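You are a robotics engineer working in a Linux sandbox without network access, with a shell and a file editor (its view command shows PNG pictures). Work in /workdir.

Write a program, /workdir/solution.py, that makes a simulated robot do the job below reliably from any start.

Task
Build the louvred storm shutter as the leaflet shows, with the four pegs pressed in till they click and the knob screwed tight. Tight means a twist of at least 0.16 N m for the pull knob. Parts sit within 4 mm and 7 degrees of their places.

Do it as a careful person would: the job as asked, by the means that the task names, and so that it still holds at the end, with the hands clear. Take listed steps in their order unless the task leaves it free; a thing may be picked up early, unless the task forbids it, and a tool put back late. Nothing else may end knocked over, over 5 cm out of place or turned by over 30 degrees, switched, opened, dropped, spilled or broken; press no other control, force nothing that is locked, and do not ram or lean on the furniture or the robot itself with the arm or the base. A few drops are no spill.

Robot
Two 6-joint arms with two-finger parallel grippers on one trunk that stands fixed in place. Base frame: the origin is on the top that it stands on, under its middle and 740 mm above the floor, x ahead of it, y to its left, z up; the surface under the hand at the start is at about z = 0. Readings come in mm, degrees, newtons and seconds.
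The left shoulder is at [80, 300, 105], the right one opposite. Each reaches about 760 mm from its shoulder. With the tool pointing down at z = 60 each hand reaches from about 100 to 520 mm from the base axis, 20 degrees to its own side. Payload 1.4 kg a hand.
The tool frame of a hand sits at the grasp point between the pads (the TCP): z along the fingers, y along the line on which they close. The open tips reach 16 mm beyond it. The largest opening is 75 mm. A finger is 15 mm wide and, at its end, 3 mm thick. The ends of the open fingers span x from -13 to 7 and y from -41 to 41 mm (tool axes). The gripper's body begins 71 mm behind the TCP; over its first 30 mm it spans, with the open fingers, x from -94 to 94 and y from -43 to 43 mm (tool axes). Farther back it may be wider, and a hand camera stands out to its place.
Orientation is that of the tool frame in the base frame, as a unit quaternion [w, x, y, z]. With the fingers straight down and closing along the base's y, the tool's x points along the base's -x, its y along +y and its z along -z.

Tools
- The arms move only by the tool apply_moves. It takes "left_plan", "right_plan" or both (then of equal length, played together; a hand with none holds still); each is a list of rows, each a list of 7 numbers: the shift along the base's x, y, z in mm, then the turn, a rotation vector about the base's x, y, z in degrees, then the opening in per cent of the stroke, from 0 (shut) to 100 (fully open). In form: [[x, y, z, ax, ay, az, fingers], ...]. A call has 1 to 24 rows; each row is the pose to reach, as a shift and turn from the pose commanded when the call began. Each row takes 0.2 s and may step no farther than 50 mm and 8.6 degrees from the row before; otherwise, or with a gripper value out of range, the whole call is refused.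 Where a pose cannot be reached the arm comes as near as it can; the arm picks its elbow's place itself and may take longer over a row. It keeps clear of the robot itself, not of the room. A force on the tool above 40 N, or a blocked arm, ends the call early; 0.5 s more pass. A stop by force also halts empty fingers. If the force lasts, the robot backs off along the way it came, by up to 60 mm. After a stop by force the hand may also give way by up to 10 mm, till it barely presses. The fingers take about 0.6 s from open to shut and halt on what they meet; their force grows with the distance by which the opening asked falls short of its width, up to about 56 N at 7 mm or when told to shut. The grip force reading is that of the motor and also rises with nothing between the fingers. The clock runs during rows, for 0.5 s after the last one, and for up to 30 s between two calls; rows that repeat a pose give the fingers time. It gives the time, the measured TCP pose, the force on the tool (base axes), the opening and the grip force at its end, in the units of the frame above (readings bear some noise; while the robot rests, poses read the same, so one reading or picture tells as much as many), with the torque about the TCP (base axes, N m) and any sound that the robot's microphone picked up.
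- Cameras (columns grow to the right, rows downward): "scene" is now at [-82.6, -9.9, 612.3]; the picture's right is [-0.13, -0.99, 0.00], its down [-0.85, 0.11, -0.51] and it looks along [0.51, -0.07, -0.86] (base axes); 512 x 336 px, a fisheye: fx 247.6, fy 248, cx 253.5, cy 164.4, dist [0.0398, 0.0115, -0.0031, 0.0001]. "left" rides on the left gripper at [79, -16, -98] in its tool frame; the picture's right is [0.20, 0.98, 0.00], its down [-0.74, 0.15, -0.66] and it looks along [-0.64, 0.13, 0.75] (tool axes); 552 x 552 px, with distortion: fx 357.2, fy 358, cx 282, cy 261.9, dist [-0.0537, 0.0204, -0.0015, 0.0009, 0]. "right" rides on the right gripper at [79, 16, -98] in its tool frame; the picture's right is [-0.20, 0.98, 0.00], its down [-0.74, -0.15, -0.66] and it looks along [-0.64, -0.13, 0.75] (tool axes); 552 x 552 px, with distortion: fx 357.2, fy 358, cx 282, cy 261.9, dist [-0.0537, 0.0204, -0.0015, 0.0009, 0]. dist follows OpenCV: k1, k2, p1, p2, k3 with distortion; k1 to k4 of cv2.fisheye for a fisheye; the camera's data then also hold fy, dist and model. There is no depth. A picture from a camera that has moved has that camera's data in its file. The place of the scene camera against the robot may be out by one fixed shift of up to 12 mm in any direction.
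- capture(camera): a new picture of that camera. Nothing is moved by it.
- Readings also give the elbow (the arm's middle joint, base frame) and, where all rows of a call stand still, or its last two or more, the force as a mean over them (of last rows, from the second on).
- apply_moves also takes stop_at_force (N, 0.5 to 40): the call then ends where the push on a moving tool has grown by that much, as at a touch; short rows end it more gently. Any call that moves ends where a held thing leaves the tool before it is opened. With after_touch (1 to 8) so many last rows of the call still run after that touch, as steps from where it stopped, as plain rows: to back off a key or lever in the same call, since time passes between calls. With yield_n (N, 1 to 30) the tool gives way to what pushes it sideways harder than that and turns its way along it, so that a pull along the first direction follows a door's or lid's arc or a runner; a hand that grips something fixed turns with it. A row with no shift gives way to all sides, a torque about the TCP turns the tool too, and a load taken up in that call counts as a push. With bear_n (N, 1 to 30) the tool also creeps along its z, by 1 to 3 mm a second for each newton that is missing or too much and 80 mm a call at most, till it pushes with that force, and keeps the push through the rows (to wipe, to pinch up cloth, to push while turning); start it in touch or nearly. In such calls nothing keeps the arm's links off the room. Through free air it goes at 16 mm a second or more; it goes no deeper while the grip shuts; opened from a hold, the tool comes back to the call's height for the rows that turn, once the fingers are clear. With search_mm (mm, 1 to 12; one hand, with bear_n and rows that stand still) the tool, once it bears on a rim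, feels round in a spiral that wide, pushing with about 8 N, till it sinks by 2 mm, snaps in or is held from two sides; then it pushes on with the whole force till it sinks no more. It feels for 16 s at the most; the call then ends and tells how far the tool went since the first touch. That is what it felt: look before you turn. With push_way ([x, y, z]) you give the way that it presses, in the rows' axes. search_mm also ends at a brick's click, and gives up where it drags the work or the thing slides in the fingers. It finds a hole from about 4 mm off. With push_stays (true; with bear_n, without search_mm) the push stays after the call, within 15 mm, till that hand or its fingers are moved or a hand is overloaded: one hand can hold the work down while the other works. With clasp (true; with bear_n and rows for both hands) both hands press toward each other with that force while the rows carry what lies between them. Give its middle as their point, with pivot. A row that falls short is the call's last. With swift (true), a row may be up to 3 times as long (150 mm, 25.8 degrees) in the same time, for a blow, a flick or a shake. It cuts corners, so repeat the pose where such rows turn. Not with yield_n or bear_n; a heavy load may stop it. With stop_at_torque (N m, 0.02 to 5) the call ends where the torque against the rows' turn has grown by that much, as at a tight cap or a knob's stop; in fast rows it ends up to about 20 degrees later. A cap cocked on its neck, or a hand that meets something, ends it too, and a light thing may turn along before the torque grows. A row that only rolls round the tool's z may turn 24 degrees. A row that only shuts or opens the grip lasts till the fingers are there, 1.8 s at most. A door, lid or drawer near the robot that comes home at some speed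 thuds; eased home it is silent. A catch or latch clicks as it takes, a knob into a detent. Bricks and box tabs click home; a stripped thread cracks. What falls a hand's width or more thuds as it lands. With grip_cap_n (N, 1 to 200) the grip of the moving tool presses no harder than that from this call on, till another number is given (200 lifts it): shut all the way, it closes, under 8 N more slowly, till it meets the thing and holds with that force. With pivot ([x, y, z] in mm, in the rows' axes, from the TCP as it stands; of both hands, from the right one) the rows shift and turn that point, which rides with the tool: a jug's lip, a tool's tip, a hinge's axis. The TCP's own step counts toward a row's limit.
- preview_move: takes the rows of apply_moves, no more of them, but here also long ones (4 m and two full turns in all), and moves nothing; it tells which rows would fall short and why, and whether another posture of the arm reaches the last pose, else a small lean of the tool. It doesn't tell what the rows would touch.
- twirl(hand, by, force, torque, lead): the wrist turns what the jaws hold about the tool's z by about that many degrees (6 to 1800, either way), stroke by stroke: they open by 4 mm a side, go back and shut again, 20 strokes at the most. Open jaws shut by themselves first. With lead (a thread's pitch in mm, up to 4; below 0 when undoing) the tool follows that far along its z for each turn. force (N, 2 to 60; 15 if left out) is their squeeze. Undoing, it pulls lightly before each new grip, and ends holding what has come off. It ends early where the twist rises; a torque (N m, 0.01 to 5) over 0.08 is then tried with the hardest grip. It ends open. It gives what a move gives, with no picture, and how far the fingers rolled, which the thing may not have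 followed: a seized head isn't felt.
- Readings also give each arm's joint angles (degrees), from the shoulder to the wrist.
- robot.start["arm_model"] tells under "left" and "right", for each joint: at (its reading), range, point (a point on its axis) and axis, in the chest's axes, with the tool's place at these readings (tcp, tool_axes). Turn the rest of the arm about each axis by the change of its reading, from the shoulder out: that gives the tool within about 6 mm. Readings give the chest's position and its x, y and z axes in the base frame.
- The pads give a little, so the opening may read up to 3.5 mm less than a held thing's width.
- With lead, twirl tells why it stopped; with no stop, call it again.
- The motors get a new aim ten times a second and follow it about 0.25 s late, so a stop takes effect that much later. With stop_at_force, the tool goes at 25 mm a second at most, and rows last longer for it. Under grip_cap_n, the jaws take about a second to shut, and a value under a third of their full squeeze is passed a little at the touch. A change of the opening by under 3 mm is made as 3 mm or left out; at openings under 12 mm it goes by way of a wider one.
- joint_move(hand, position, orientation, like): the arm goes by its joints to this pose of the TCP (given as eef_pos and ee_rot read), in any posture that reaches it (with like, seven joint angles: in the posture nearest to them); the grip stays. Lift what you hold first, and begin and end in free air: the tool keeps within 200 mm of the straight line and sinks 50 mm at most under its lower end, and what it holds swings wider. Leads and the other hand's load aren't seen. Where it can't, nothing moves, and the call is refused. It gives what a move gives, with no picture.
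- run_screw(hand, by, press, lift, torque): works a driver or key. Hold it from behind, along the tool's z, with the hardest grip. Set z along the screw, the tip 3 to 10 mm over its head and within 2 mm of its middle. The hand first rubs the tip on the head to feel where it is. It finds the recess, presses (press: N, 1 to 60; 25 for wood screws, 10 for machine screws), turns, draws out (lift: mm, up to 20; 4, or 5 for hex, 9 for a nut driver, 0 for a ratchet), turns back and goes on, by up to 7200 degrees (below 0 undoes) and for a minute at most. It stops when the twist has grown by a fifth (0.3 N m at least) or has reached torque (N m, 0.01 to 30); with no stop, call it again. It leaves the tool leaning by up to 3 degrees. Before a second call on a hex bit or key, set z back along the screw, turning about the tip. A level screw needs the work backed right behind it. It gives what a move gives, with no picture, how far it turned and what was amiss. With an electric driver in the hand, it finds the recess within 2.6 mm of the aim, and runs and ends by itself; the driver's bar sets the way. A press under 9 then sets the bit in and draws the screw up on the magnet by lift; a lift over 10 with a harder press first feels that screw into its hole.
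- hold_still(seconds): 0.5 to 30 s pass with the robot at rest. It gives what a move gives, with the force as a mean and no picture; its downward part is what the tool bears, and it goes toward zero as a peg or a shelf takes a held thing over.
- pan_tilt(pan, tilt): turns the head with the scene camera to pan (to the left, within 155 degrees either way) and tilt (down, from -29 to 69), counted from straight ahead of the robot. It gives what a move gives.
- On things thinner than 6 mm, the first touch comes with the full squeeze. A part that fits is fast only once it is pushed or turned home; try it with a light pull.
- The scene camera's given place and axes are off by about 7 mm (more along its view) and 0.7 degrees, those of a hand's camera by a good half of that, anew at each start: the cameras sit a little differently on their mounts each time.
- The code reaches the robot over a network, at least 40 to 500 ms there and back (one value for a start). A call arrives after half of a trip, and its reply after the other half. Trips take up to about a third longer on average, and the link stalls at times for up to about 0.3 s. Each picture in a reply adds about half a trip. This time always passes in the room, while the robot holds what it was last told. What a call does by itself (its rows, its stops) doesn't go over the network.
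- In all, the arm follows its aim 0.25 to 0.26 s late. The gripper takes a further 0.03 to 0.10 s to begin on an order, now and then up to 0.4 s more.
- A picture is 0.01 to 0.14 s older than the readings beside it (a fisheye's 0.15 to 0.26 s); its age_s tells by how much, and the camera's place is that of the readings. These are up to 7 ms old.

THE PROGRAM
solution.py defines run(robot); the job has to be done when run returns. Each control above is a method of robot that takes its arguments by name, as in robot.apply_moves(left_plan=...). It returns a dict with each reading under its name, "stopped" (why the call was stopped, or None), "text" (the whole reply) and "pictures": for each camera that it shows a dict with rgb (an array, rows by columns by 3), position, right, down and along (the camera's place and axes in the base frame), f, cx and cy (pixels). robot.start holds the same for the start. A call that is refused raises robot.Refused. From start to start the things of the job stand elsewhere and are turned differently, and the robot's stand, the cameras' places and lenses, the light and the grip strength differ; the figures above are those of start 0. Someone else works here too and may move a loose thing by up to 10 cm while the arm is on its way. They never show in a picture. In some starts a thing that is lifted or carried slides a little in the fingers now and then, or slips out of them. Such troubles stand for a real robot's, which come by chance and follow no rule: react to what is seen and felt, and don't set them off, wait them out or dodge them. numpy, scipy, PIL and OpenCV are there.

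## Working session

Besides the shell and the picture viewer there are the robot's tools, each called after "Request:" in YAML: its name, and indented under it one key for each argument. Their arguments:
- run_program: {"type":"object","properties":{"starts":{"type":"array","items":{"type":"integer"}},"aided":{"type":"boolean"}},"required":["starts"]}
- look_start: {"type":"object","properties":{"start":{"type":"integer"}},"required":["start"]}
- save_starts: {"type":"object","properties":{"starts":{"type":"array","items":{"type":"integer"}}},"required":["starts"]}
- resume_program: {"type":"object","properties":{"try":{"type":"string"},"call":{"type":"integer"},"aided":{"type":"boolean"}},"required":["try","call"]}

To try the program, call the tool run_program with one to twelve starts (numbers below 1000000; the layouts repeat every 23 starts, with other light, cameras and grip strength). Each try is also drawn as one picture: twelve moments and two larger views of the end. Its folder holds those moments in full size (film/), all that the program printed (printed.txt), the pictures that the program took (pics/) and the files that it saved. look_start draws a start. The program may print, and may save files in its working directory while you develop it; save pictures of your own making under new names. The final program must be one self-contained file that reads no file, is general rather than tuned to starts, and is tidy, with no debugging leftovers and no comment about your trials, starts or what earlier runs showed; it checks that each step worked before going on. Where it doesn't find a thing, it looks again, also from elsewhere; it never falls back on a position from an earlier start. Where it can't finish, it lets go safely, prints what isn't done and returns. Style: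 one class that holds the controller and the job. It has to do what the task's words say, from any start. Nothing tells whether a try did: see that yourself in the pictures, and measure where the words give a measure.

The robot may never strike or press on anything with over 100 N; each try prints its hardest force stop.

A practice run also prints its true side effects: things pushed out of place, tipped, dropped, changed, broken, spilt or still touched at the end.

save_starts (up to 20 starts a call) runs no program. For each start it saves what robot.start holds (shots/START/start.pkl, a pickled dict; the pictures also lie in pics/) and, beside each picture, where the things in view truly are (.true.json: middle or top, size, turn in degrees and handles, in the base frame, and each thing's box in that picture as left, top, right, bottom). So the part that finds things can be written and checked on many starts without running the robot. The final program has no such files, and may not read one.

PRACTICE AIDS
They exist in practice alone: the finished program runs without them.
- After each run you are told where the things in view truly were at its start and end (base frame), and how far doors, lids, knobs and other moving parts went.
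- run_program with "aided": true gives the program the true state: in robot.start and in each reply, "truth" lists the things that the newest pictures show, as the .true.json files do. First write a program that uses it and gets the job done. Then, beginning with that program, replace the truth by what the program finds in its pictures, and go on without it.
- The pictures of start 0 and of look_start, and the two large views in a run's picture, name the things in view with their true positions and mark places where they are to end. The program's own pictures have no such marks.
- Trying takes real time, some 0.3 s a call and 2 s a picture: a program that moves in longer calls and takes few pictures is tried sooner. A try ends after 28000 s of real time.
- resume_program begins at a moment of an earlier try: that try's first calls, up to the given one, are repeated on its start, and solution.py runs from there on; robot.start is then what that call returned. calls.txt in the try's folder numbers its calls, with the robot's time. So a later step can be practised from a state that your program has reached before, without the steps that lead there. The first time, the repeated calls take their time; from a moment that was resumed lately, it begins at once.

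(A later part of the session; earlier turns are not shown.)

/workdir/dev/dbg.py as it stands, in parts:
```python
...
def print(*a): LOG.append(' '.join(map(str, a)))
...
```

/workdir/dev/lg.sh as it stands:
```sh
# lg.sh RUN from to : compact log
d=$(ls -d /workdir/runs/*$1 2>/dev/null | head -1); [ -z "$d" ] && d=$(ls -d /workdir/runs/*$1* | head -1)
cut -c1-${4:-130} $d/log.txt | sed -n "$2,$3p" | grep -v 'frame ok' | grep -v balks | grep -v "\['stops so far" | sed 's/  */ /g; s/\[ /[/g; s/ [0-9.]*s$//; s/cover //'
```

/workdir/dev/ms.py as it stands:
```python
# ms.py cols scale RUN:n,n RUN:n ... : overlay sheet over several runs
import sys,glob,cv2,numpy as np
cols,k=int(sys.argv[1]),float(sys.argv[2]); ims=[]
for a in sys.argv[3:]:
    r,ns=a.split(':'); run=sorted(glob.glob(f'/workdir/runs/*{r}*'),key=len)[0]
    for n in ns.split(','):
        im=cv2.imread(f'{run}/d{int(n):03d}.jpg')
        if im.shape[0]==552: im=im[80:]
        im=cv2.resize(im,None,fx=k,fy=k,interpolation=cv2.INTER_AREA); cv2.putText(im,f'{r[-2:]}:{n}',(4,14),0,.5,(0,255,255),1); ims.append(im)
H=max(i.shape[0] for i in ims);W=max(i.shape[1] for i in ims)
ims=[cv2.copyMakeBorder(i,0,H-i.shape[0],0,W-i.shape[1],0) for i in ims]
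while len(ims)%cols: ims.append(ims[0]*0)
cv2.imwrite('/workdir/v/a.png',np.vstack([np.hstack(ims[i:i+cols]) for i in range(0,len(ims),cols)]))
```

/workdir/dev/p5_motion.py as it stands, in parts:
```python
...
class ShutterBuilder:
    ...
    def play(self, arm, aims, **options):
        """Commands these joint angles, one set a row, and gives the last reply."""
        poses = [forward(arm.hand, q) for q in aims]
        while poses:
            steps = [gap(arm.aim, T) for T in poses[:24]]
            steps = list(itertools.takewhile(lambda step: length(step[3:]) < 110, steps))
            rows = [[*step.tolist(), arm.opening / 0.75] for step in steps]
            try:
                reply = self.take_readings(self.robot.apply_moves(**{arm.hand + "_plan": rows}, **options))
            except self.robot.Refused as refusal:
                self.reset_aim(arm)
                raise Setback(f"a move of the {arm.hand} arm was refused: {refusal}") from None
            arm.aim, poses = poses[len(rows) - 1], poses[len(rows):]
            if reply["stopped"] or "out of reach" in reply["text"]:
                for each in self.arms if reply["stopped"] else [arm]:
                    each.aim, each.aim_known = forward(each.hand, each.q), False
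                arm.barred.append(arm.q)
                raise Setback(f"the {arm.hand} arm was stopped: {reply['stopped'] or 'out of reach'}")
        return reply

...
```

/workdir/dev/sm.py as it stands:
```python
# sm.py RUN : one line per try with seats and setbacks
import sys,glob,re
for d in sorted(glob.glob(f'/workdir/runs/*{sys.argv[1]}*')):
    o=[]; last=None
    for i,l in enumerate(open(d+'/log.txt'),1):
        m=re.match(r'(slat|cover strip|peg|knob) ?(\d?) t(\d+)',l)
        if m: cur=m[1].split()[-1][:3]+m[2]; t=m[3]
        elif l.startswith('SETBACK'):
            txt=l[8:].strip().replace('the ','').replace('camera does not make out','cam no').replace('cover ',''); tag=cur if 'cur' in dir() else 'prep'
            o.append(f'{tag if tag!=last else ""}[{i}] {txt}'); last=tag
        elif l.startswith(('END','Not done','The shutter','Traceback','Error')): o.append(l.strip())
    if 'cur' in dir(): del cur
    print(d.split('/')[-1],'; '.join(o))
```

Request:
run_program:
  starts: [120,121,123,124,125,127,128,129,130,132,147,149]

```text
start 120: the program ran to its end; ended at 1759 s after 1485 calls; force stops 0; side effects: none; picture: runs/052_start120/film.png
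truly, at the start (base frame, mm): louvre slat middle [273.0, 200.0, 29.0], turned -113.0 degrees; louvre slat middle [261.0, 171.0, 29.0], turned -113.0 degrees; louvre slat middle [249.0, 143.0, 29.0], turned -113.0 degrees; louvre slat middle [237.0, 114.0, 29.0], turned -113.0 degrees; louvre slat middle [225.0, 86.0, 29.0], turned -113.0 degrees; louvre slat middle [212.0, 57.0, 29.0], turned -113.0 degrees; louvre slat middle [200.0, 29.0, 29.0], turned -113.0 degrees; cover strip middle [339.0, -494.0, 20.0], turned -173.0 degrees; cover strip middle [376.0, -564.0, 20.0], turned 11.0 degrees; shutter peg middle [42.0, -477.0, 8.0], turned -128.0 degrees; shutter peg middle [54.0, -586.0, 8.0], turned -74.0 degrees; shutter frame middle [313.0, -260.0, 30.0], turned -90.0 degrees; leaflet middle [654.0, -377.0, 133.0], turned -84.0 degrees; slat holder middle [237.0, 114.0, 11.0], turned -113.0 degrees; bead rest middle [371.0, -537.0, 7.0], turned -79.0 degrees; paint tin middle [738.0, 290.0, 53.0], turned -80.0 degrees
truly, at the end (base frame, mm): louvre slat middle [313.0, -361.0, 23.0], turned -90.0 degrees; louvre slat middle [313.0, -327.0, 23.0], turned -90.0 degrees; louvre slat middle [312.0, -293.0, 23.0], turned -90.0 degrees; louvre slat middle [314.0, -259.0, 23.0], turned -90.0 degrees; louvre slat middle [315.0, -225.0, 23.0], turned -90.0 degrees; louvre slat middle [315.0, -191.0, 23.0], turned -90.0 degrees; louvre slat middle [313.0, -157.0, 23.0], turned -90.0 degrees; cover strip middle [402.0, -259.0, 48.0], turned -90.0 degrees; cover strip middle [225.0, -259.0, 48.0], turned 90.0 degrees; shutter peg middle [225.0, -123.0, 48.0], turned 34.0 degrees; pull knob middle [314.0, -101.0, 64.0], turned 40.0 degrees
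0
The shutter is built.
END t 1759.0

start 121: the program ran to its end; ended at 2752 s after 3135 calls; force stops 0; side effects: none; picture: runs/052_start121/film.png
truly, at the start (base frame, mm): louvre slat middle [442.0, 194.0, 29.0], turned -90.0 degrees; louvre slat middle [442.0, 163.0, 29.0], turned -90.0 degrees; louvre slat middle [442.0, 132.0, 29.0], turned -90.0 degrees; louvre slat middle [442.0, 101.0, 29.0], turned -90.0 degrees; louvre slat middle [442.0, 70.0, 29.0], turned -90.0 degrees; louvre slat middle [441.0, 39.0, 29.0], turned -90.0 degrees; louvre slat middle [441.0, 8.0, 29.0], turned -90.0 degrees; cover strip middle [224.0, -760.0, 6.0], turned -22.0 degrees; cover strip middle [134.0, -517.0, 14.0], turned -171.0 degrees; shutter peg middle [143.0, -607.0, 8.0], turned 151.0 degrees; shutter peg middle [91.0, -436.0, 8.0], turned -93.0 degrees; shutter peg middle [500.0, -369.0, 8.0], turned -94.0 degrees; pull knob middle [642.0, -637.0, 14.0], turned 15.0 degrees; shutter frame middle [313.0, -260.0, 30.0], turned -90.0 degrees; slat holder middle [442.0, 101.0, 11.0], turned -90.0 degrees; bead rest middle [338.0, -535.0, 7.0], turned -90.0 degrees
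truly, at the end (base frame, mm): louvre slat middle [314.0, -363.0, 23.0], turned -90.0 degrees; louvre slat middle [313.0, -329.0, 23.0], turned -90.0 degrees; louvre slat middle [313.0, -295.0, 23.0], turned -90.0 degrees; louvre slat middle [313.0, -261.0, 23.0], turned -90.0 degrees; louvre slat middle [315.0, -227.0, 23.0], turned -90.0 degrees; louvre slat middle [314.0, -193.0, 23.0], turned -90.0 degrees; louvre slat middle [314.0, -159.0, 23.0], turned -90.0 degrees; cover strip middle [225.0, -261.0, 48.0], turned 90.0 degrees; cover strip middle [402.0, -261.0, 48.0], turned 90.0 degrees; shutter peg middle [402.0, -125.0, 48.0], turned 148.0 degrees; shutter peg middle [224.0, -397.0, 48.0], turned 92.0 degrees; shutter peg middle [224.0, -125.0, 48.0], turned 132.0 degrees; pull knob middle [313.0, -102.0, 64.0], turned -111.0 degrees
3
The shutter is built.
END t 2751.6

start 123: the program ran to its end; ended at 2616 s after 2336 calls; force stops 0; side effects: none; picture: runs/052_start123/film.png
truly, at the start (base frame, mm): louvre slat middle [324.0, 557.0, 29.0], turned -88.0 degrees; louvre slat middle [325.0, 526.0, 29.0], turned -88.0 degrees; louvre slat middle [327.0, 495.0, 29.0], turned -88.0 degrees; louvre slat middle [328.0, 464.0, 29.0], turned -88.0 degrees; louvre slat middle [329.0, 433.0, 29.0], turned -88.0 degrees; louvre slat middle [330.0, 402.0, 29.0], turned -88.0 degrees; louvre slat middle [331.0, 371.0, 29.0], turned -88.0 degrees; cover strip middle [210.0, -72.0, 10.0], turned -5.0 degrees; cover strip middle [306.0, -161.0, 20.0], turned 3.0 degrees; shutter peg middle [508.0, -308.0, 8.0], turned -34.0 degrees; shutter peg middle [340.0, -269.0, 8.0], turned -99.0 degrees; shutter peg middle [186.0,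 -317.0, 8.0], turned -145.0 degrees; shutter peg middle [484.0, -115.0, 8.0], turned 77.0 degrees; pull knob middle [545.0, -146.0, 14.0], turned -29.0 degrees; peg block middle [271.0, -239.0, 11.0], turned -86.0 degrees; slat holder middle [328.0, 464.0, 11.0], turned -88.0 degrees
truly, at the end (base frame, mm): louvre slat middle [315.0, 38.0, 23.0], turned 90.0 degrees; louvre slat middle [314.0, 72.0, 23.0], turned -90.0 degrees; louvre slat middle [314.0, 106.0, 23.0], turned -90.0 degrees; louvre slat middle [314.0, 140.0, 23.0], turned -90.0 degrees; louvre slat middle [315.0, 174.0, 23.0], turned -90.0 degrees; louvre slat middle [313.0, 208.0, 23.0], turned -90.0 degrees; louvre slat middle [315.0, 242.0, 23.0], turned -90.0 degrees; cover strip middle [225.0, 139.0, 48.0], turned -90.0 degrees; cover strip middle [402.0, 140.0, 48.0], turned 90.0 degrees; shutter peg middle [402.0, 276.0, 48.0], turned -135.0 degrees; shutter peg middle [224.0, 275.0, 48.0], turned 86.0 degrees; pull knob middle [313.0, 299.0, 64.0], turned -130.0 degrees
3
The shutter is built.
END t 2616.4

start 124: the program ran to its end; ended at 2251 s after 1946 calls; force stops 0; side effects: none; picture: runs/052_start124/film.png
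truly, at the start (base frame, mm): louvre slat middle [350.0, 487.0, 29.0], turned -76.0 degrees; louvre slat middle [358.0, 457.0, 29.0], turned -76.0 degrees; louvre slat middle [365.0, 426.0, 29.0], turned -76.0 degrees; louvre slat middle [373.0, 396.0, 29.0], turned -76.0 degrees; louvre slat middle [380.0, 366.0, 29.0], turned -76.0 degrees; louvre slat middle [388.0, 336.0, 29.0], turned -76.0 degrees; louvre slat middle [395.0, 306.0, 29.0], turned -76.0 degrees; cover strip middle [301.0, -178.0, 6.0], turned -180.0 degrees; cover strip middle [275.0, -274.0, 20.0], turned -1.0 degrees; shutter peg middle [91.0, -124.0, 8.0], turned 42.0 degrees; shutter peg middle [26.0, -140.0, 8.0], turned -179.0 degrees; shutter peg middle [365.0, -467.0, 8.0], turned -78.0 degrees; shutter peg middle [354.0, -382.0, 8.0], turned -178.0 degrees; pull knob middle [279.0, -428.0, 14.0], turned -142.0 degrees; slat holder middle [373.0, 396.0, 11.0], turned -76.0 degrees; bead rest middle [275.0, -247.0, 7.0], turned -91.0 degrees
truly, at the end (base frame, mm): louvre slat middle [263.0, -61.0, 23.0], turned -90.0 degrees; louvre slat middle [264.0, -27.0, 23.0], turned -90.0 degrees; louvre slat middle [263.0, 7.0, 23.0], turned -90.0 degrees; louvre slat middle [265.0, 41.0, 23.0], turned -90.0 degrees; louvre slat middle [263.0, 75.0, 23.0], turned -90.0 degrees; louvre slat middle [263.0, 109.0, 23.0], turned -90.0 degrees; louvre slat middle [263.0, 143.0, 23.0], turned -90.0 degrees; cover strip middle [353.0, 40.0, 48.0], turned -90.0 degrees; cover strip middle [175.0, 40.0, 48.0], turned 90.0 degrees; shutter peg middle [175.0, 176.0, 49.0], turned -151.0 degrees; shutter peg middle [353.0, 176.0, 48.0], turned -71.0 degrees; pull knob middle [264.0, 199.0, 64.0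], turned -23.0 degrees
1
The shutter is built.
END t 2251.0

start 125: the program ran to its end; ended at 2034 s after 1487 calls; force stops 0; side effects: none; picture: runs/052_start125/film.png
truly, at the start (base frame, mm): louvre slat middle [270.0, 699.0, 29.0], turned -100.0 degrees; louvre slat middle [264.0, 668.0, 29.0], turned -100.0 degrees; louvre slat middle [259.0, 638.0, 29.0], turned -100.0 degrees; louvre slat middle [254.0, 607.0, 29.0], turned -100.0 degrees; louvre slat middle [249.0, 577.0, 29.0], turned -100.0 degrees; louvre slat middle [244.0, 546.0, 29.0], turned -100.0 degrees; louvre slat middle [238.0, 516.0, 29.0], turned -100.0 degrees; cover strip middle [124.0, 20.0, 6.0], turned 85.0 degrees; cover strip middle [462.0, -118.0, 14.0], turned -81.0 degrees; shutter peg middle [293.0, -225.0, 8.0], turned 139.0 degrees; shutter peg middle [175.0, -244.0, 8.0], turned -105.0 degrees; shutter peg middle [200.0, -25.0, 8.0], turned -167.0 degrees; shutter peg middle [474.0, 116.0, 8.0], turned -156.0 degrees; pull knob middle [655.0, -6.0, 14.0], turned 124.0 degrees; shutter frame middle [313.0, 240.0, 30.0], turned -90.0 degrees; peg block middle [293.0, -145.0, 11.0], turned -90.0 degrees
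truly, at the end (base frame, mm): louvre slat middle [313.0, 139.0, 23.0], turned -90.0 degrees; louvre slat middle [315.0, 173.0, 23.0], turned -90.0 degrees; louvre slat middle [315.0, 207.0, 23.0], turned -90.0 degrees; louvre slat middle [313.0, 241.0, 23.0], turned -90.0 degrees; louvre slat middle [314.0, 275.0, 23.0], turned -90.0 degrees; louvre slat middle [312.0, 309.0, 23.0], turned -90.0 degrees; louvre slat middle [313.0, 343.0, 23.0], turned -90.0 degrees; cover strip middle [402.0, 241.0, 48.0], turned 90.0 degrees; cover strip middle [225.0, 241.0, 48.0], turned -90.0 degrees; shutter peg middle [402.0, 377.0, 48.0], turned -179.0 degrees; shutter peg middle [224.0, 377.0, 48.0], turned -154.0 degrees; pull knob middle [313.0, 400.0, 64.0], turned -16.0 degrees
1
The shutter is built.
END t 2034.3

start 127: the program ran to its end; ended at 2521 s after 1828 calls; force stops 0; side effects: none; picture: runs/052_start127/film.png
truly, at the start (base frame, mm): louvre slat middle [376.0, 482.0, 29.0], turned -79.0 degrees; louvre slat middle [382.0, 451.0, 29.0], turned -79.0 degrees; louvre slat middle [388.0, 421.0, 29.0], turned -79.0 degrees; louvre slat middle [394.0, 390.0, 29.0], turned -79.0 degrees; louvre slat middle [399.0, 360.0, 29.0], turned -79.0 degrees; louvre slat middle [405.0, 329.0, 29.0], turned -79.0 degrees; louvre slat middle [411.0, 299.0, 29.0], turned -79.0 degrees; cover strip middle [338.0, -208.0, 20.0], turned 0.0 degrees; cover strip middle [338.0, -262.0, 20.0], turned 0.0 degrees; shutter peg middle [565.0, -306.0, 8.0], turned -106.0 degrees; shutter peg middle [545.0, -237.0, 8.0], turned 46.0 degrees; shutter peg middle [519.0, -131.0, 8.0], turned 69.0 degrees; shutter peg middle [48.0, -143.0, 8.0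], turned -112.0 degrees; pull knob middle [350.0, -469.0, 14.0], turned 147.0 degrees; slat holder middle [394.0, 390.0, 11.0], turned -79.0 degrees; bead rest middle [338.0, -235.0, 7.0], turned -90.0 degrees
truly, at the end (base frame, mm): louvre slat middle [313.0, -62.0, 23.0], turned -90.0 degrees; louvre slat middle [314.0, -28.0, 23.0], turned -90.0 degrees; louvre slat middle [313.0, 6.0, 23.0], turned -90.0 degrees; louvre slat middle [314.0, 40.0, 23.0], turned -90.0 degrees; louvre slat middle [314.0, 74.0, 23.0], turned -90.0 degrees; louvre slat middle [314.0, 108.0, 23.0], turned -90.0 degrees; louvre slat middle [313.0, 142.0, 23.0], turned -90.0 degrees; cover strip middle [402.0, 39.0, 48.0], turned 90.0 degrees; cover strip middle [225.0, 40.0, 48.0], turned 90.0 degrees; shutter peg middle [403.0, 175.0, 48.0], turned -124.0 degrees; shutter peg middle [225.0, 175.0, 48.0], turned 134.0 degrees; pull knob middle [314.0, 198.0, 64.0], turned -97.0 degrees
5
The shutter is built.
END t 2520.6

start 128: the program ran to its end; ended at 2395 s after 1386 calls; force stops 0; side effects: none; picture: runs/052_start128/film.png
truly, at the start (base frame, mm): louvre slat middle [237.0, 293.0, 29.0], turned -89.0 degrees; louvre slat middle [237.0, 262.0, 29.0], turned -89.0 degrees; louvre slat middle [238.0, 231.0, 29.0], turned -89.0 degrees; louvre slat middle [239.0, 200.0, 29.0], turned -89.0 degrees; louvre slat middle [239.0, 169.0, 29.0], turned -89.0 degrees; louvre slat middle [240.0, 138.0, 29.0], turned -89.0 degrees; louvre slat middle [240.0, 107.0, 29.0], turned -89.0 degrees; cover strip middle [291.0, -418.0, 20.0], turned -4.0 degrees; cover strip middle [310.0, -675.0, 6.0], turned 17.0 degrees; shutter peg middle [80.0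, -427.0, 8.0], turned 153.0 degrees; shutter peg middle [489.0, -188.0, 8.0], turned -23.0 degrees; shutter peg middle [506.0, -298.0, 8.0], turned 54.0 degrees; pull knob middle [473.0, -363.0, 14.0], turned -109.0 degrees; shutter frame middle [313.0, -160.0, 30.0], turned -90.0 degrees; slat holder middle [239.0, 200.0, 11.0], turned -89.0 degrees; bead rest middle [289.0, -445.0, 7.0], turned -94.0 degrees
truly, at the end (base frame, mm): louvre slat middle [311.0, -262.0, 23.0], turned -90.0 degrees; louvre slat middle [313.0, -228.0, 23.0], turned -90.0 degrees; louvre slat middle [311.0, -194.0, 23.0], turned -90.0 degrees; louvre slat middle [313.0, -160.0, 23.0], turned -90.0 degrees; louvre slat middle [312.0, -126.0, 23.0], turned -90.0 degrees; louvre slat middle [312.0, -92.0, 23.0], turned -90.0 degrees; louvre slat middle [314.0, -58.0, 23.0], turned -90.0 degrees; cover strip middle [402.0, -160.0, 48.0], turned 90.0 degrees; cover strip middle [223.0, -160.0, 48.0], turned 90.0 degrees; shutter peg middle [224.0, -25.0, 49.0], turned 105.0 degrees; shutter peg middle [402.0, -25.0, 48.0], turned 143.0 degrees; pull knob middle [313.0, -1.0, 64.0], turned -54.0 degrees
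2
The shutter is built.
END t 2394.9

start 129: the program ran to its end; ended at 1654 s after 1169 calls; force stops 0; side effects: none; picture: runs/052_start129/film.png
truly, at the start (base frame, mm): louvre slat middle [285.0, 158.0, 29.0], turned -96.0 degrees; louvre slat middle [282.0, 127.0, 29.0], turned -96.0 degrees; louvre slat middle [279.0, 96.0, 29.0], turned -96.0 degrees; louvre slat middle [276.0, 65.0, 29.0], turned -96.0 degrees; louvre slat middle [273.0, 34.0, 29.0], turned -96.0 degrees; louvre slat middle [270.0, 4.0, 29.0], turned -96.0 degrees; louvre slat middle [267.0, -27.0, 29.0], turned -96.0 degrees; cover strip middle [179.0, -477.0, 6.0], turned 178.0 degrees; cover strip middle [317.0, -570.0, 20.0], turned 3.0 degrees; shutter peg middle [71.0, -542.0, 8.0], turned 134.0 degrees; pull knob middle [474.0, -361.0, 14.0], turned -65.0 degrees; shutter frame middle [313.0, -260.0, 30.0], turned -90.0 degrees; leaflet middle [623.0, -169.0, 133.0], turned -93.0 degrees; slat holder middle [276.0, 65.0, 11.0], turned -96.0 degrees; bead rest middle [315.0, -543.0, 7.0], turned -87.0 degrees; paint tin middle [738.0, 290.0, 53.0], turned -80.0 degrees
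truly, at the end (base frame, mm): louvre slat middle [314.0, -361.0, 23.0], turned -90.0 degrees; louvre slat middle [312.0, -327.0, 23.0], turned -90.0 degrees; louvre slat middle [313.0, -293.0, 23.0], turned -90.0 degrees; louvre slat middle [314.0, -259.0, 23.0], turned -90.0 degrees; louvre slat middle [314.0, -225.0, 23.0], turned -90.0 degrees; louvre slat middle [315.0, -191.0, 23.0], turned -90.0 degrees; louvre slat middle [315.0, -157.0, 23.0], turned -90.0 degrees; cover strip middle [225.0, -259.0, 48.0], turned -90.0 degrees; cover strip middle [403.0, -259.0, 48.0], turned 90.0 degrees; pull knob middle [314.0, -101.0, 64.0], turned -30.0 degrees
4
The shutter is built.
END t 1654.0

start 130: the program ran to its end; ended at 1835 s after 1283 calls; force stops 0; side effects: none; picture: runs/052_start130/film.png
truly, at the start (base frame, mm): louvre slat middle [284.0, 224.0, 29.0], turned -110.0 degrees; louvre slat middle [274.0, 195.0, 29.0], turned -110.0 degrees; louvre slat middle [263.0, 166.0, 29.0], turned -110.0 degrees; louvre slat middle [252.0, 137.0, 29.0], turned -110.0 degrees; louvre slat middle [241.0, 108.0, 29.0], turned -110.0 degrees; louvre slat middle [231.0, 79.0, 29.0], turned -110.0 degrees; louvre slat middle [220.0, 50.0, 29.0], turned -110.0 degrees; cover strip middle [143.0, -438.0, 17.0], turned 4.0 degrees; cover strip middle [288.0, -512.0, 20.0], turned 0.0 degrees; shutter peg middle [93.0, -503.0, 8.0], turned -123.0 degrees; shutter peg middle [523.0, -481.0, 8.0], turned 16.0 degrees; shutter peg middle [191.0, -700.0, 8.0], turned 175.0 degrees; shutter peg middle [439.0, -434.0, 8.0], turned 29.0 degrees; leaflet middle [538.0, -179.0, 133.0], turned -91.0 degrees; shutter frame middle [263.0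, -210.0, 30.0], turned -90.0 degrees; slat holder middle [252.0, 137.0, 11.0], turned -110.0 degrees
truly, at the end (base frame, mm): louvre slat middle [262.0, -312.0, 23.0], turned -90.0 degrees; louvre slat middle [261.0, -278.0, 23.0], turned -90.0 degrees; louvre slat middle [262.0, -244.0, 23.0], turned -90.0 degrees; louvre slat middle [261.0, -210.0, 23.0], turned -90.0 degrees; louvre slat middle [263.0, -176.0, 23.0], turned 90.0 degrees; louvre slat middle [263.0, -142.0, 23.0], turned -90.0 degrees; louvre slat middle [264.0, -108.0, 23.0], turned -90.0 degrees; cover strip middle [174.0, -210.0, 48.0], turned -90.0 degrees; cover strip middle [352.0, -210.0, 48.0], turned 90.0 degrees; shutter peg middle [173.0, -346.0, 48.0], turned 110.0 degrees; pull knob middle [263.0, -51.0, 64.0], turned 33.0 degrees
3
The shutter is built.
END t 1834.8

start 132: the program ran to its end; ended at 1786 s after 1438 calls; force stops 0; side effects: none; picture: runs/052_start132/film.png
truly, at the start (base frame, mm): louvre slat middle [354.0, 288.0, 29.0], turned -54.0 degrees; louvre slat middle [372.0, 263.0, 29.0], turned -54.0 degrees; louvre slat middle [390.0, 238.0, 29.0], turned -54.0 degrees; louvre slat middle [408.0, 212.0, 29.0], turned -54.0 degrees; louvre slat middle [426.0, 187.0, 29.0], turned -54.0 degrees; louvre slat middle [444.0, 162.0, 29.0], turned -54.0 degrees; louvre slat middle [462.0, 137.0, 29.0], turned -54.0 degrees; cover strip middle [294.0, -398.0, 20.0], turned -5.0 degrees; cover strip middle [259.0, -468.0, 20.0], turned 177.0 degrees; shutter peg middle [112.0, -525.0, 8.0], turned 63.0 degrees; shutter peg middle [444.0, -478.0, 8.0], turned -174.0 degrees; shutter peg middle [476.0, -556.0, 8.0], turned -41.0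 degrees; shutter peg middle [467.0, -242.0, 8.0], turned -28.0 degrees; pull knob middle [312.0, -655.0, 14.0], turned 90.0 degrees; slat holder middle [408.0, 212.0, 11.0], turned -54.0 degrees; shutter frame middle [313.0, -160.0, 30.0], turned -90.0 degrees
truly, at the end (base frame, mm): louvre slat middle [315.0, -261.0, 23.0], turned -90.0 degrees; louvre slat middle [313.0, -227.0, 23.0], turned -90.0 degrees; louvre slat middle [315.0, -193.0, 23.0], turned -90.0 degrees; louvre slat middle [314.0, -159.0, 23.0], turned -90.0 degrees; louvre slat middle [313.0, -125.0, 23.0], turned -90.0 degrees; louvre slat middle [315.0, -91.0, 23.0], turned -90.0 degrees; louvre slat middle [315.0, -57.0, 23.0], turned -90.0 degrees; cover strip middle [225.0, -160.0, 48.0], turned 90.0 degrees; cover strip middle [403.0, -160.0, 48.0], turned -90.0 degrees; shutter peg middle [403.0, -24.0, 49.0], turned 49.0 degrees; shutter peg middle [224.0, -295.0, 48.0], turned -125.0 degrees; pull knob middle [314.0, 0.0, 64.0], turned -163.0 degrees
0
The shutter is built.
END t 1786.0

start 147: the program ran to its end; ended at 2310 s after 1933 calls; force stops 0; side effects: none; picture: runs/052_start147/film.png
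truly, at the start (base frame, mm): louvre slat middle [358.0, 457.0, 29.0], turned -76.0 degrees; louvre slat middle [365.0, 426.0, 29.0], turned -76.0 degrees; louvre slat middle [373.0, 396.0, 29.0], turned -76.0 degrees; louvre slat middle [380.0, 366.0, 29.0], turned -76.0 degrees; louvre slat middle [388.0, 336.0, 29.0], turned -76.0 degrees; louvre slat middle [395.0, 306.0, 29.0], turned -76.0 degrees; cover strip middle [301.0, -178.0, 6.0], turned -180.0 degrees; cover strip middle [275.0, -274.0, 20.0], turned -1.0 degrees; shutter peg middle [91.0, -124.0, 8.0], turned 42.0 degrees; shutter peg middle [26.0, -140.0, 8.0], turned -179.0 degrees; shutter peg middle [365.0, -467.0, 8.0], turned -78.0 degrees; shutter peg middle [354.0, -382.0, 8.0], turned -178.0 degrees; pull knob middle [279.0, -428.0, 14.0], turned -142.0 degrees; slat holder middle [373.0, 396.0, 11.0], turned -76.0 degrees; bead rest middle [275.0, -247.0, 7.0], turned -91.0 degrees; peg block middle [243.0, -345.0, 11.0], turned -90.0 degrees
truly, at the end (base frame, mm): louvre slat middle [263.0, -63.0, 23.0], turned -90.0 degrees; louvre slat middle [263.0, -29.0, 23.0], turned -90.0 degrees; louvre slat middle [263.0, 5.0, 23.0], turned -90.0 degrees; louvre slat middle [263.0, 39.0, 23.0], turned -90.0 degrees; louvre slat middle [265.0, 73.0, 23.0], turned -90.0 degrees; louvre slat middle [262.0, 107.0, 23.0], turned -90.0 degrees; louvre slat middle [262.0, 141.0, 23.0], turned -90.0 degrees; cover strip middle [352.0, 39.0, 48.0], turned -90.0 degrees; cover strip middle [175.0, 40.0, 48.0], turned 90.0 degrees; shutter peg middle [175.0, 175.0, 48.0], turned -73.0 degrees; shutter peg middle [353.0, 175.0, 48.0], turned -73.0 degrees; pull knob middle [264.0, 198.0, 64.0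], turned 156.0 degrees
9
The shutter is built.
END t 2309.6

start 149: the program ran to its end; ended at 2250 s after 1506 calls; force stops 0; side effects: none; picture: runs/052_start149/film.png
truly, at the start (base frame, mm): louvre slat middle [390.0, 93.0, 29.0], turned -119.0 degrees; louvre slat middle [376.0, 66.0, 29.0], turned -119.0 degrees; louvre slat middle [361.0, 39.0, 29.0], turned -119.0 degrees; louvre slat middle [346.0, 12.0, 29.0], turned -119.0 degrees; louvre slat middle [331.0, -15.0, 29.0], turned -119.0 degrees; louvre slat middle [316.0, -43.0, 29.0], turned -119.0 degrees; louvre slat middle [301.0, -70.0, 29.0], turned -119.0 degrees; cover strip middle [168.0, -630.0, 18.0], turned 176.0 degrees; cover strip middle [552.0, -689.0, 6.0], turned -159.0 degrees; shutter peg middle [265.0, -767.0, 8.0], turned 89.0 degrees; shutter peg middle [50.0, -449.0, 8.0], turned -56.0 degrees; shutter peg middle [74.0, -495.0, 8.0], turned -159.0 degrees; shutter peg middle [432.0, -788.0, 8.0], turned -12.0 degrees; pull knob middle [50.0, -763.0, 14.0], turned -23.0 degrees; shutter frame middle [263.0, -310.0, 30.0], turned -90.0 degrees; leaflet middle [643.0, -294.0, 133.0], turned -97.0 degrees
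truly, at the end (base frame, mm): louvre slat middle [263.0, -411.0, 23.0], turned -90.0 degrees; louvre slat middle [264.0, -377.0, 23.0], turned -90.0 degrees; louvre slat middle [265.0, -343.0, 23.0], turned -90.0 degrees; louvre slat middle [263.0, -309.0, 23.0], turned -90.0 degrees; louvre slat middle [264.0, -275.0, 23.0], turned -90.0 degrees; louvre slat middle [264.0, -241.0, 23.0], turned -90.0 degrees; louvre slat middle [264.0, -207.0, 23.0], turned -90.0 degrees; cover strip middle [353.0, -309.0, 48.0], turned 90.0 degrees; cover strip middle [175.0, -310.0, 48.0], turned -90.0 degrees; shutter peg middle [174.0, -174.0, 48.0], turned 84.0 degrees; shutter peg middle [175.0, -446.0, 48.0], turned 43.0 degrees; shutter peg middle [353.0, -446.0, 48.0], turned -159.0 degrees; shutter peg middle [353.0, -173.0, 49.0], turned 167.0 degrees; pull knob middle [263.0, -151.0, 64.0], turned 129.0 degrees
6
The shutter is built.
END t 2249.8
```

```bash
cd /workdir/dev; python sm.py 052 | sed 's/stopped in row [0-9]* ([a-z]* hand): //g; s/; commanded pose is now measured one//g; s/ arm was stopped//g; s/The shutter is built.; END t.*//; s/052_start//' | cut -c1-600; for d in ../runs/052*; do echo -n "$(grep -c snap $d/texts.txt)/$(grep -c thud $d/texts.txt) "; done; grep -h SWIVEL ../runs/052*/log.txt
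```

```text
120 peg1[285] peg is not where it was; 
121 peg2[404] peg is not where it was; [450] peg is not where it was; peg3[608] peg is not where it was; [616] peg is not where it was; [623] peg is not where it was; 
123 sla7[179] slat does not line up; [224] slat does not go into its slots; [269] slat does not go into its slots; peg1[485] peg has not clicked; 
124 sla2[50] left: held thing left tool; str2[269] strip is not where it was; 
125 peg1[354] peg has not clicked; peg4[556] right hand missed peg; 
127 sla5[167] slat does not go into its slots; 
128 peg3[397] no hand can bring a peg to its seat; peg4[632] right: out of reach; 
129 kno[554] right: held thing left tool; 
130 str1[232] strip is not where it was; 
132 peg1[274] peg is not where it was; 
147 
149 str1[229] strip is not where it was; [240] strip is not where it was; peg4[581] peg is not where it was; 
4/0 4/0 4/0 4/0 4/0 4/0 4/0 4/0 4/0 4/0 4/0 4/0 
```

```bash
cd /workdir/dev; sh lg.sh 052_start123 160 226 90 | grep -v lowered | head -34; echo ------; sh lg.sh 052_start128 385 410 90 | head -16; echo -----; sh lg.sh 052_start121 600 628 90 | head -20
```

```text
slat 7 t475 call270
 look_at [331. 550. 28.] slat
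 #57 l frame NO n0 0.00/0.0 x2 d [0. 0. 0. 0. 0. 0.]
 #57 l slat ok n191 0.88/0.6 x1 d [0.1 0.1 0.7 0.2 0.3 0.2]
 plan @[331. 550.]>L3>R6>@[312. 23.] t480
 #58 l slat ok n164 0.98/0.9 x1 d [0.2 -1.2 0.7 -0.4 -0.3 -0.1]
 #59 l slat ok n180 0.91/0.9 x1 d [-0.6 -0.2 -0.6 -0. -0. -0.1]
 #60 l slat* ok n95 0.98/0.9 x1 d [1.3 -0.1 0.8 -0. -1. 0. ]
 plan @[331. 547.]>Lh>R6>@[312. 23.] t497
 #61 l slat* ok n81 0.84/0.9 x1 d [-0.5 -0.7 -0. 0.3 -0.1 -0. ]
 #62 r slat ok n85 0.82/0.7 x44 d [-40.6 14.7 18.8 2.6 -0.4 -1.2]
 #63 r slat NO n117 0.57/0.2 x43 d [7.1 -2.5 -3. -0.3 -0.1 0.1]
 #64 r slat* NO n43 0.60/0.1 x9 d [7. -3.1 -4. -0.3 0. -0.6]
 #64 r slat* NO n52 0.63/0.3 x21 d [8.6 -2.4 -4.8 -3.3 2.1 -1.6]
 #64 r slat* ok n32 0.56/0.0 x9 d [-0.1 -0.4 -0.1 -0.3 0. -0.6]
 plan @[359. -102.]>Rh>@[312. 23.] t543
 #65 r slat* ok n51 0.88/0.0 x40 d [-0. 0.3 -0.1 -0. 0.2 0.3]
 miss 47.1 [-36. 7.98 -14.15 -0.27 7.26 2.55]
SETBACK the slat does not line up
slat 7 t591 call329
 plan @[339. -46.]>Rh>@[312. 23.] t591
 #66 r slat* ok n51 0.89/0.1 x5 d [-0. -0.1 0.2 0.3 0.3 0.2]
 miss 11.1 [5.34 5.17 4.27 0.28 -2.24 -0.27]
 #67 r slat* ok n46 0.82/0.1 x5 d [-0. 0.2 -0.3 -0. 0.2 0.2]
 miss 2.9 [0.35 0.88 1.47 0.36 -0.67 0.07]
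 #68 r slat* ok n54 0.96/0.1 x5 d [-0.2 -0.2 0.2 0.1 -0. -0.1]
 now [-6.34 -15.8 37.67 2.83 2.38 0.03] [42.35 35.8 ]
 #69 r slat* ok n54 0.96/0.1 x5 d [0.3 0.1 -0.1 -0.1 0. 0. ]
 miss 20.2 [9.55 1.44 6.23 1.17 -5.5 -3.73]
 #70 r slat* ok n51 0.93/0.0 x5 d [-0. 0. -0.1 -0. 0.1 0.1]
 miss 0.9 [0.25 0.52 0.4 0.14 -0.22 -0.12]
 #71 r slat* ok n55 1.00/0.2 x5 d [0.6 0.1 -0.1 0.1 0. 0. ]
 now [-5.48 -16.8 37.54 2.58 2.52 0.11] [43.14 36.08]
 #72 r slat* ok n53 0.84/0.0 x40 d [0. -0.1 0.1 -0. -0.1 -0.1]
------
 TEXT 1322.3 ['heard: snap']
 press 10 [-1.66 -0.72 -3.01 -0.14 0.68 -0.18] [1.6, -0.2, 12.4]
 press 13 [-1.79 -1.32 -4.01 -0.14 0.78 -0.27] [-0.2, -0.2, 18.2]
 #133 r peg ok n41 0.82/0.8 x2 d [0.1 0. -0.7 0. -0.1 0. ]
 seated [0.08 0. -0.71 0. -0.09 0. ]
peg 3 t1330 call744
 #134 r strip ok n150 0.84/0.9 x1 d [-0.5 -0.3 0.1 0. 0. 0.3]
 offset [1.07 -0.63 -0. ]
 #135 r peg ok n75 0.83/0.9 x1 d [-0.4 1.3 -1. -0.5 -0.1 1.3]
 forget peg [594. -488. 8.]
SETBACK no hand can bring a peg to its seat
peg 3 t1372 call758
 #136 r strip ok n101 1.00/1.0 x1 d [0.1 0.1 0.3 0. -0. -0.2]
 offset [1.47 -0.45 -0. ]
 look_at [594. -488. 10.] None
 #137 r frame NO n0 0.00/0.0 x1 d [0. 0. 0. 0. 0. 0.]
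-----
 #150 r peg NO n0 0.00/0.0 x7 d [0. 0. 0. -0. 0. 0.]
 look_at [215. 3. 8.] peg
 #151 r frame NO n0 0.00/0.0 x2 d [0. 0. 0. 0. 0. 0.]
 forget peg [215. 3. 8.]
 #151 r peg ok n84 0.82/0.9 x1 d [-0.6 0.4 -0.3 0.5 5.2 0.1]
 plan @[244. 16.]>L2>@[220. -123.] t1524
 #152 l peg NO n34 0.52/0.6 x7 d [-0.7 -1.4 0.6 0.3 -1.6 -0.7]
 #152 l peg ok n35 0.56/0.8 x7 d [0.3 -0.1 0.4 3.4 -0.5 1. ]
SETBACK the peg is not where it was
peg 3 t1543 call1368
 #153 r strip ok n113 1.00/1.0 x1 d [0.4 0.1 0. 0. -0. -0. ]
 offset [2.25 0.58 -0. ]
 plan @[242. 18.]>L2>@[220. -123.] t1554
 #154 l peg NO n34 0.52/0.6 x7 d [0.1 -1.1 0.6 0.1 -1.8 -0.9]
 #154 l peg ok n37 0.57/0.6 x7 d [2.1 -0. 0.3 0.4 -0.6 0.4]
SETBACK the peg is not where it was
peg 3 t1567 call1380
 #155 r strip ok n90 1.00/1.0 x1 d [-0.2 0. 0. 0. -0. -0. ]
 offset [2.2 0.58 -0. ]
 plan @[244. 10.]>L2>@[220. -123.] t1574
```

```bash
cd /workdir/dev; python ms.py 4 0.5 052_start123:61,62,63,65 052_start121:151,152,154,156; grep -h "x[34][0-9] d" ../runs/04[158]*/log.txt ../runs/052*/log.txt | grep "slat ok\|strip ok" | grep -v '\*' | python -c "
import sys,re,numpy as np
for l in sys.stdin:
    d=np.array(re.search(r'\[(.*)\]',l)[1].split(),float)
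    if np.linalg.norm(d[:3])>8: print(' '.join(l.split()[:9]),round(np.linalg.norm(d[:3])))" | head -20
```

```text
#75 r cover strip ok n186 0.89/1.0 x34 d 26
#43 r slat ok n144 0.83/0.3 x40 d [-26.1 32
#44 l slat ok n137 0.96/0.7 x46 d [40.3 44
#49 l slat ok n211 0.92/0.4 x40 d [ 13
#54 l slat ok n92 0.65/0.0 x46 d [-4.1 10
#61 l slat ok n157 0.71/0.4 x45 d [ 9
#62 l slat ok n140 0.65/0.3 x46 d [ 9
#82 r slat ok n156 0.77/0.6 x44 d [-10.1 12
#83 r slat ok n141 0.73/0.6 x42 d [-13.8 18
#28 l slat ok n111 0.94/0.3 x40 d [ 16
#70 r cover strip ok n190 0.86/0.4 x44 d 15
#118 r cover strip ok n138 0.59/0.7 x45 d 16
#123 r cover strip ok n158 0.82/1.0 x30 d 38
#130 r cover strip ok n179 0.81/0.8 x49 d 57
#77 r cover strip ok n196 0.97/0.7 x45 d 24
#33 r slat ok n182 0.97/0.8 x40 d [-10.1 10
#14 r slat ok n185 0.83/0.7 x44 d [ 9
#47 r slat ok n188 0.85/0.8 x44 d [ 12
#75 r cover strip ok n169 0.66/0.5 x45 d 17
#62 r slat ok n85 0.82/0.7 x44 d [-40.6 47
```

View /workdir/v/a.png

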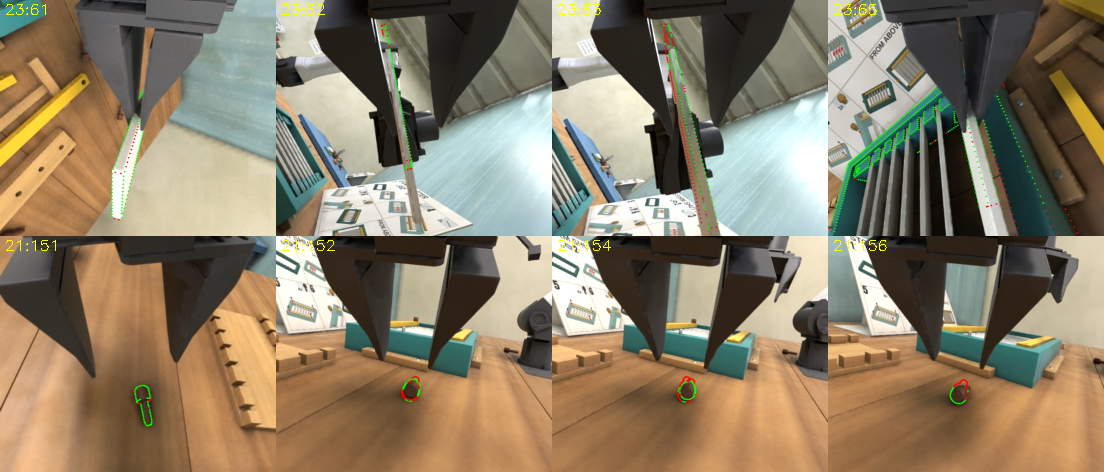

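```bash
cd /workdir/dev; python - <<'EOF'
import glob,re,numpy as np
for f in sorted(glob.glob('/workdir/runs/04[158]*/log.txt')+glob.glob('/workdir/runs/052*/log.txt')):
    L=[l for l in open(f) if ' #' in l and 'frame' not in l]
    for i,l in enumerate(L):
        m=re.search(r'#(\d+) (\w) (slat|cover strip) ok .* x(\d+) d \[(.*)\]',l)
        if m and int(m[4])>17 and np.linalg.norm(np.array(m[5].split(),float)[:3])>7 and any('*' in p and f' {m[2]} ' not in p[:10] for p in L[i-2:i]):
            print(f.split('/')[3]); [print('  ',' '.join(x.split())[:75]) for x in L[i-1:i+3]]
EOF
```

```text
041_start86
   #22 r slat* ok n110 0.90/0.7 x1 d [ 0.9 0.5 -1.3 -0.1 0.2 -0.3] 0.0s
   #23 l slat ok n41 0.55/0.2 x50 d [-5.3 11.2 -1.1 -0.7 -0.6 -4.7] 1.2s
   #24 l slat ok n66 0.99/0.2 x5 d [-3.3 4.1 -4.1 0. 0.3 0.2] 0.1s
   #25 l slat NO n53 0.47/0.1 x46 d [ -6.1 -14.4 1.3 0.3 -0.5 -1.5] 1.6s
041_start89
   #81 l slat* ok n86 0.86/0.7 x44 d [ 5.5 -0.9 -4.8 0.4 -0.2 0.5] 0.8s
   #82 r slat ok n156 0.77/0.6 x44 d [-10.1 0.3 6.8 1.2 -0.7 -0.7] 1.1s
   #83 r slat ok n141 0.73/0.6 x42 d [-13.8 0.9 12.2 0. 0.1 -0. ] 0.9s
   #84 r slat* NO n50 0.49/0.7 x44 d [-8.8 0.9 7.4 0.1 0. 0.1] 0.7s
041_start89
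   #82 r slat ok n156 0.77/0.6 x44 d [-10.1 0.3 6.8 1.2 -0.7 -0.7] 1.1s
   #83 r slat ok n141 0.73/0.6 x42 d [-13.8 0.9 12.2 0. 0.1 -0. ] 0.9s
   #84 r slat* NO n50 0.49/0.7 x44 d [-8.8 0.9 7.4 0.1 0. 0.1] 0.7s
   #84 r slat* NO n58 0.54/0.7 x56 d [-8.7 -3.4 9.7 5.2 -1.1 -2. ] 1.7s
048_start112
   #13 l slat* ok n80 0.86/0.7 x44 d [ 3.1 0.1 -2.8 0.2 -0.1 0.5] 1.4s
   #14 r slat ok n185 0.83/0.7 x44 d [ 7.6 -0.2 -5. 1.2 -0.9 -0.5] 1.9s
   #15 r slat ok n159 0.72/0.5 x42 d [-1.1 -0.3 0.2 0.1 -0.1 0.1] 1.5s
   #16 r slat* NO n14 0.15/0.1 x5 d [-0.1 0.3 0.1 0.1 -0. -0. ] 0.2s
048_start112
   #46 l slat* ok n53 0.82/0.0 x40 d [ 0. -0.4 -0.1 0.2 -0.1 0.3] 1.3s
   #47 r slat ok n188 0.85/0.8 x44 d [ 9.2 0.4 -7.7 0.9 -0.5 -0.1] 1.8s
   #48 r slat ok n182 0.83/0.6 x1 d [-0.4 0.2 0.2 0.2 -0.1 0. ] 0.0s
   #49 r slat* NO n7 0.08/0.1 x5 d [-0.3 0.2 0.2 0. 0.1 0. ] 0.2s
052_start123
   #61 l slat* ok n81 0.84/0.9 x1 d [-0.5 -0.7 -0. 0.3 -0.1 -0. ] 0.0s
   #62 r slat ok n85 0.82/0.7 x44 d [-40.6 14.7 18.8 2.6 -0.4 -1.2] 1.4s
   #63 r slat NO n117 0.57/0.2 x43 d [ 7.1 -2.5 -3. -0.3 -0.1 0.1] 1.3s
   #64 r slat* NO n43 0.60/0.1 x9 d [ 7. -3.1 -4. -0.3 0. -0.6] 0.3s
```

```bash
cd /workdir/dev; python ms.py 4 0.5 048_start112:14,16,17,49; grep -h "#1[678] \|#49 \|#50 " ../runs/048_start112/log.txt | grep -v frame | sed 's/  */ /g' | cut -c1-70 | head -12
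```

```text
 #16 r slat* NO n14 0.15/0.1 x5 d [-0.1 0.3 0.1 0.1 -0. -0. ] 0.2s
 #16 r slat* ok n93 0.94/0.9 x19 d [ -4.9 -10. 6.5 2.4 1.2 3.6] 0.9s
 #17 r slat* ok n84 0.85/0.7 x1 d [-0.3 0.1 0.1 0.2 -0.2 0.2] 0.0s
 #18 r slat* ok n64 0.82/0.6 x1 d [-0.1 0.2 -0.2 0. 0. 0.1] 0.0s
 #49 r slat* NO n7 0.08/0.1 x5 d [-0.3 0.2 0.2 0. 0.1 0. ] 0.2s
 #49 r slat* ok n88 0.99/1.0 x18 d [-2.1 -6.7 3.6 3.1 1.2 3.6] 1.4s
 #50 r slat* ok n72 0.79/0.7 x5 d [ 0. -0. 0.2 -0.1 -0.5 -0.2] 0.2s
```

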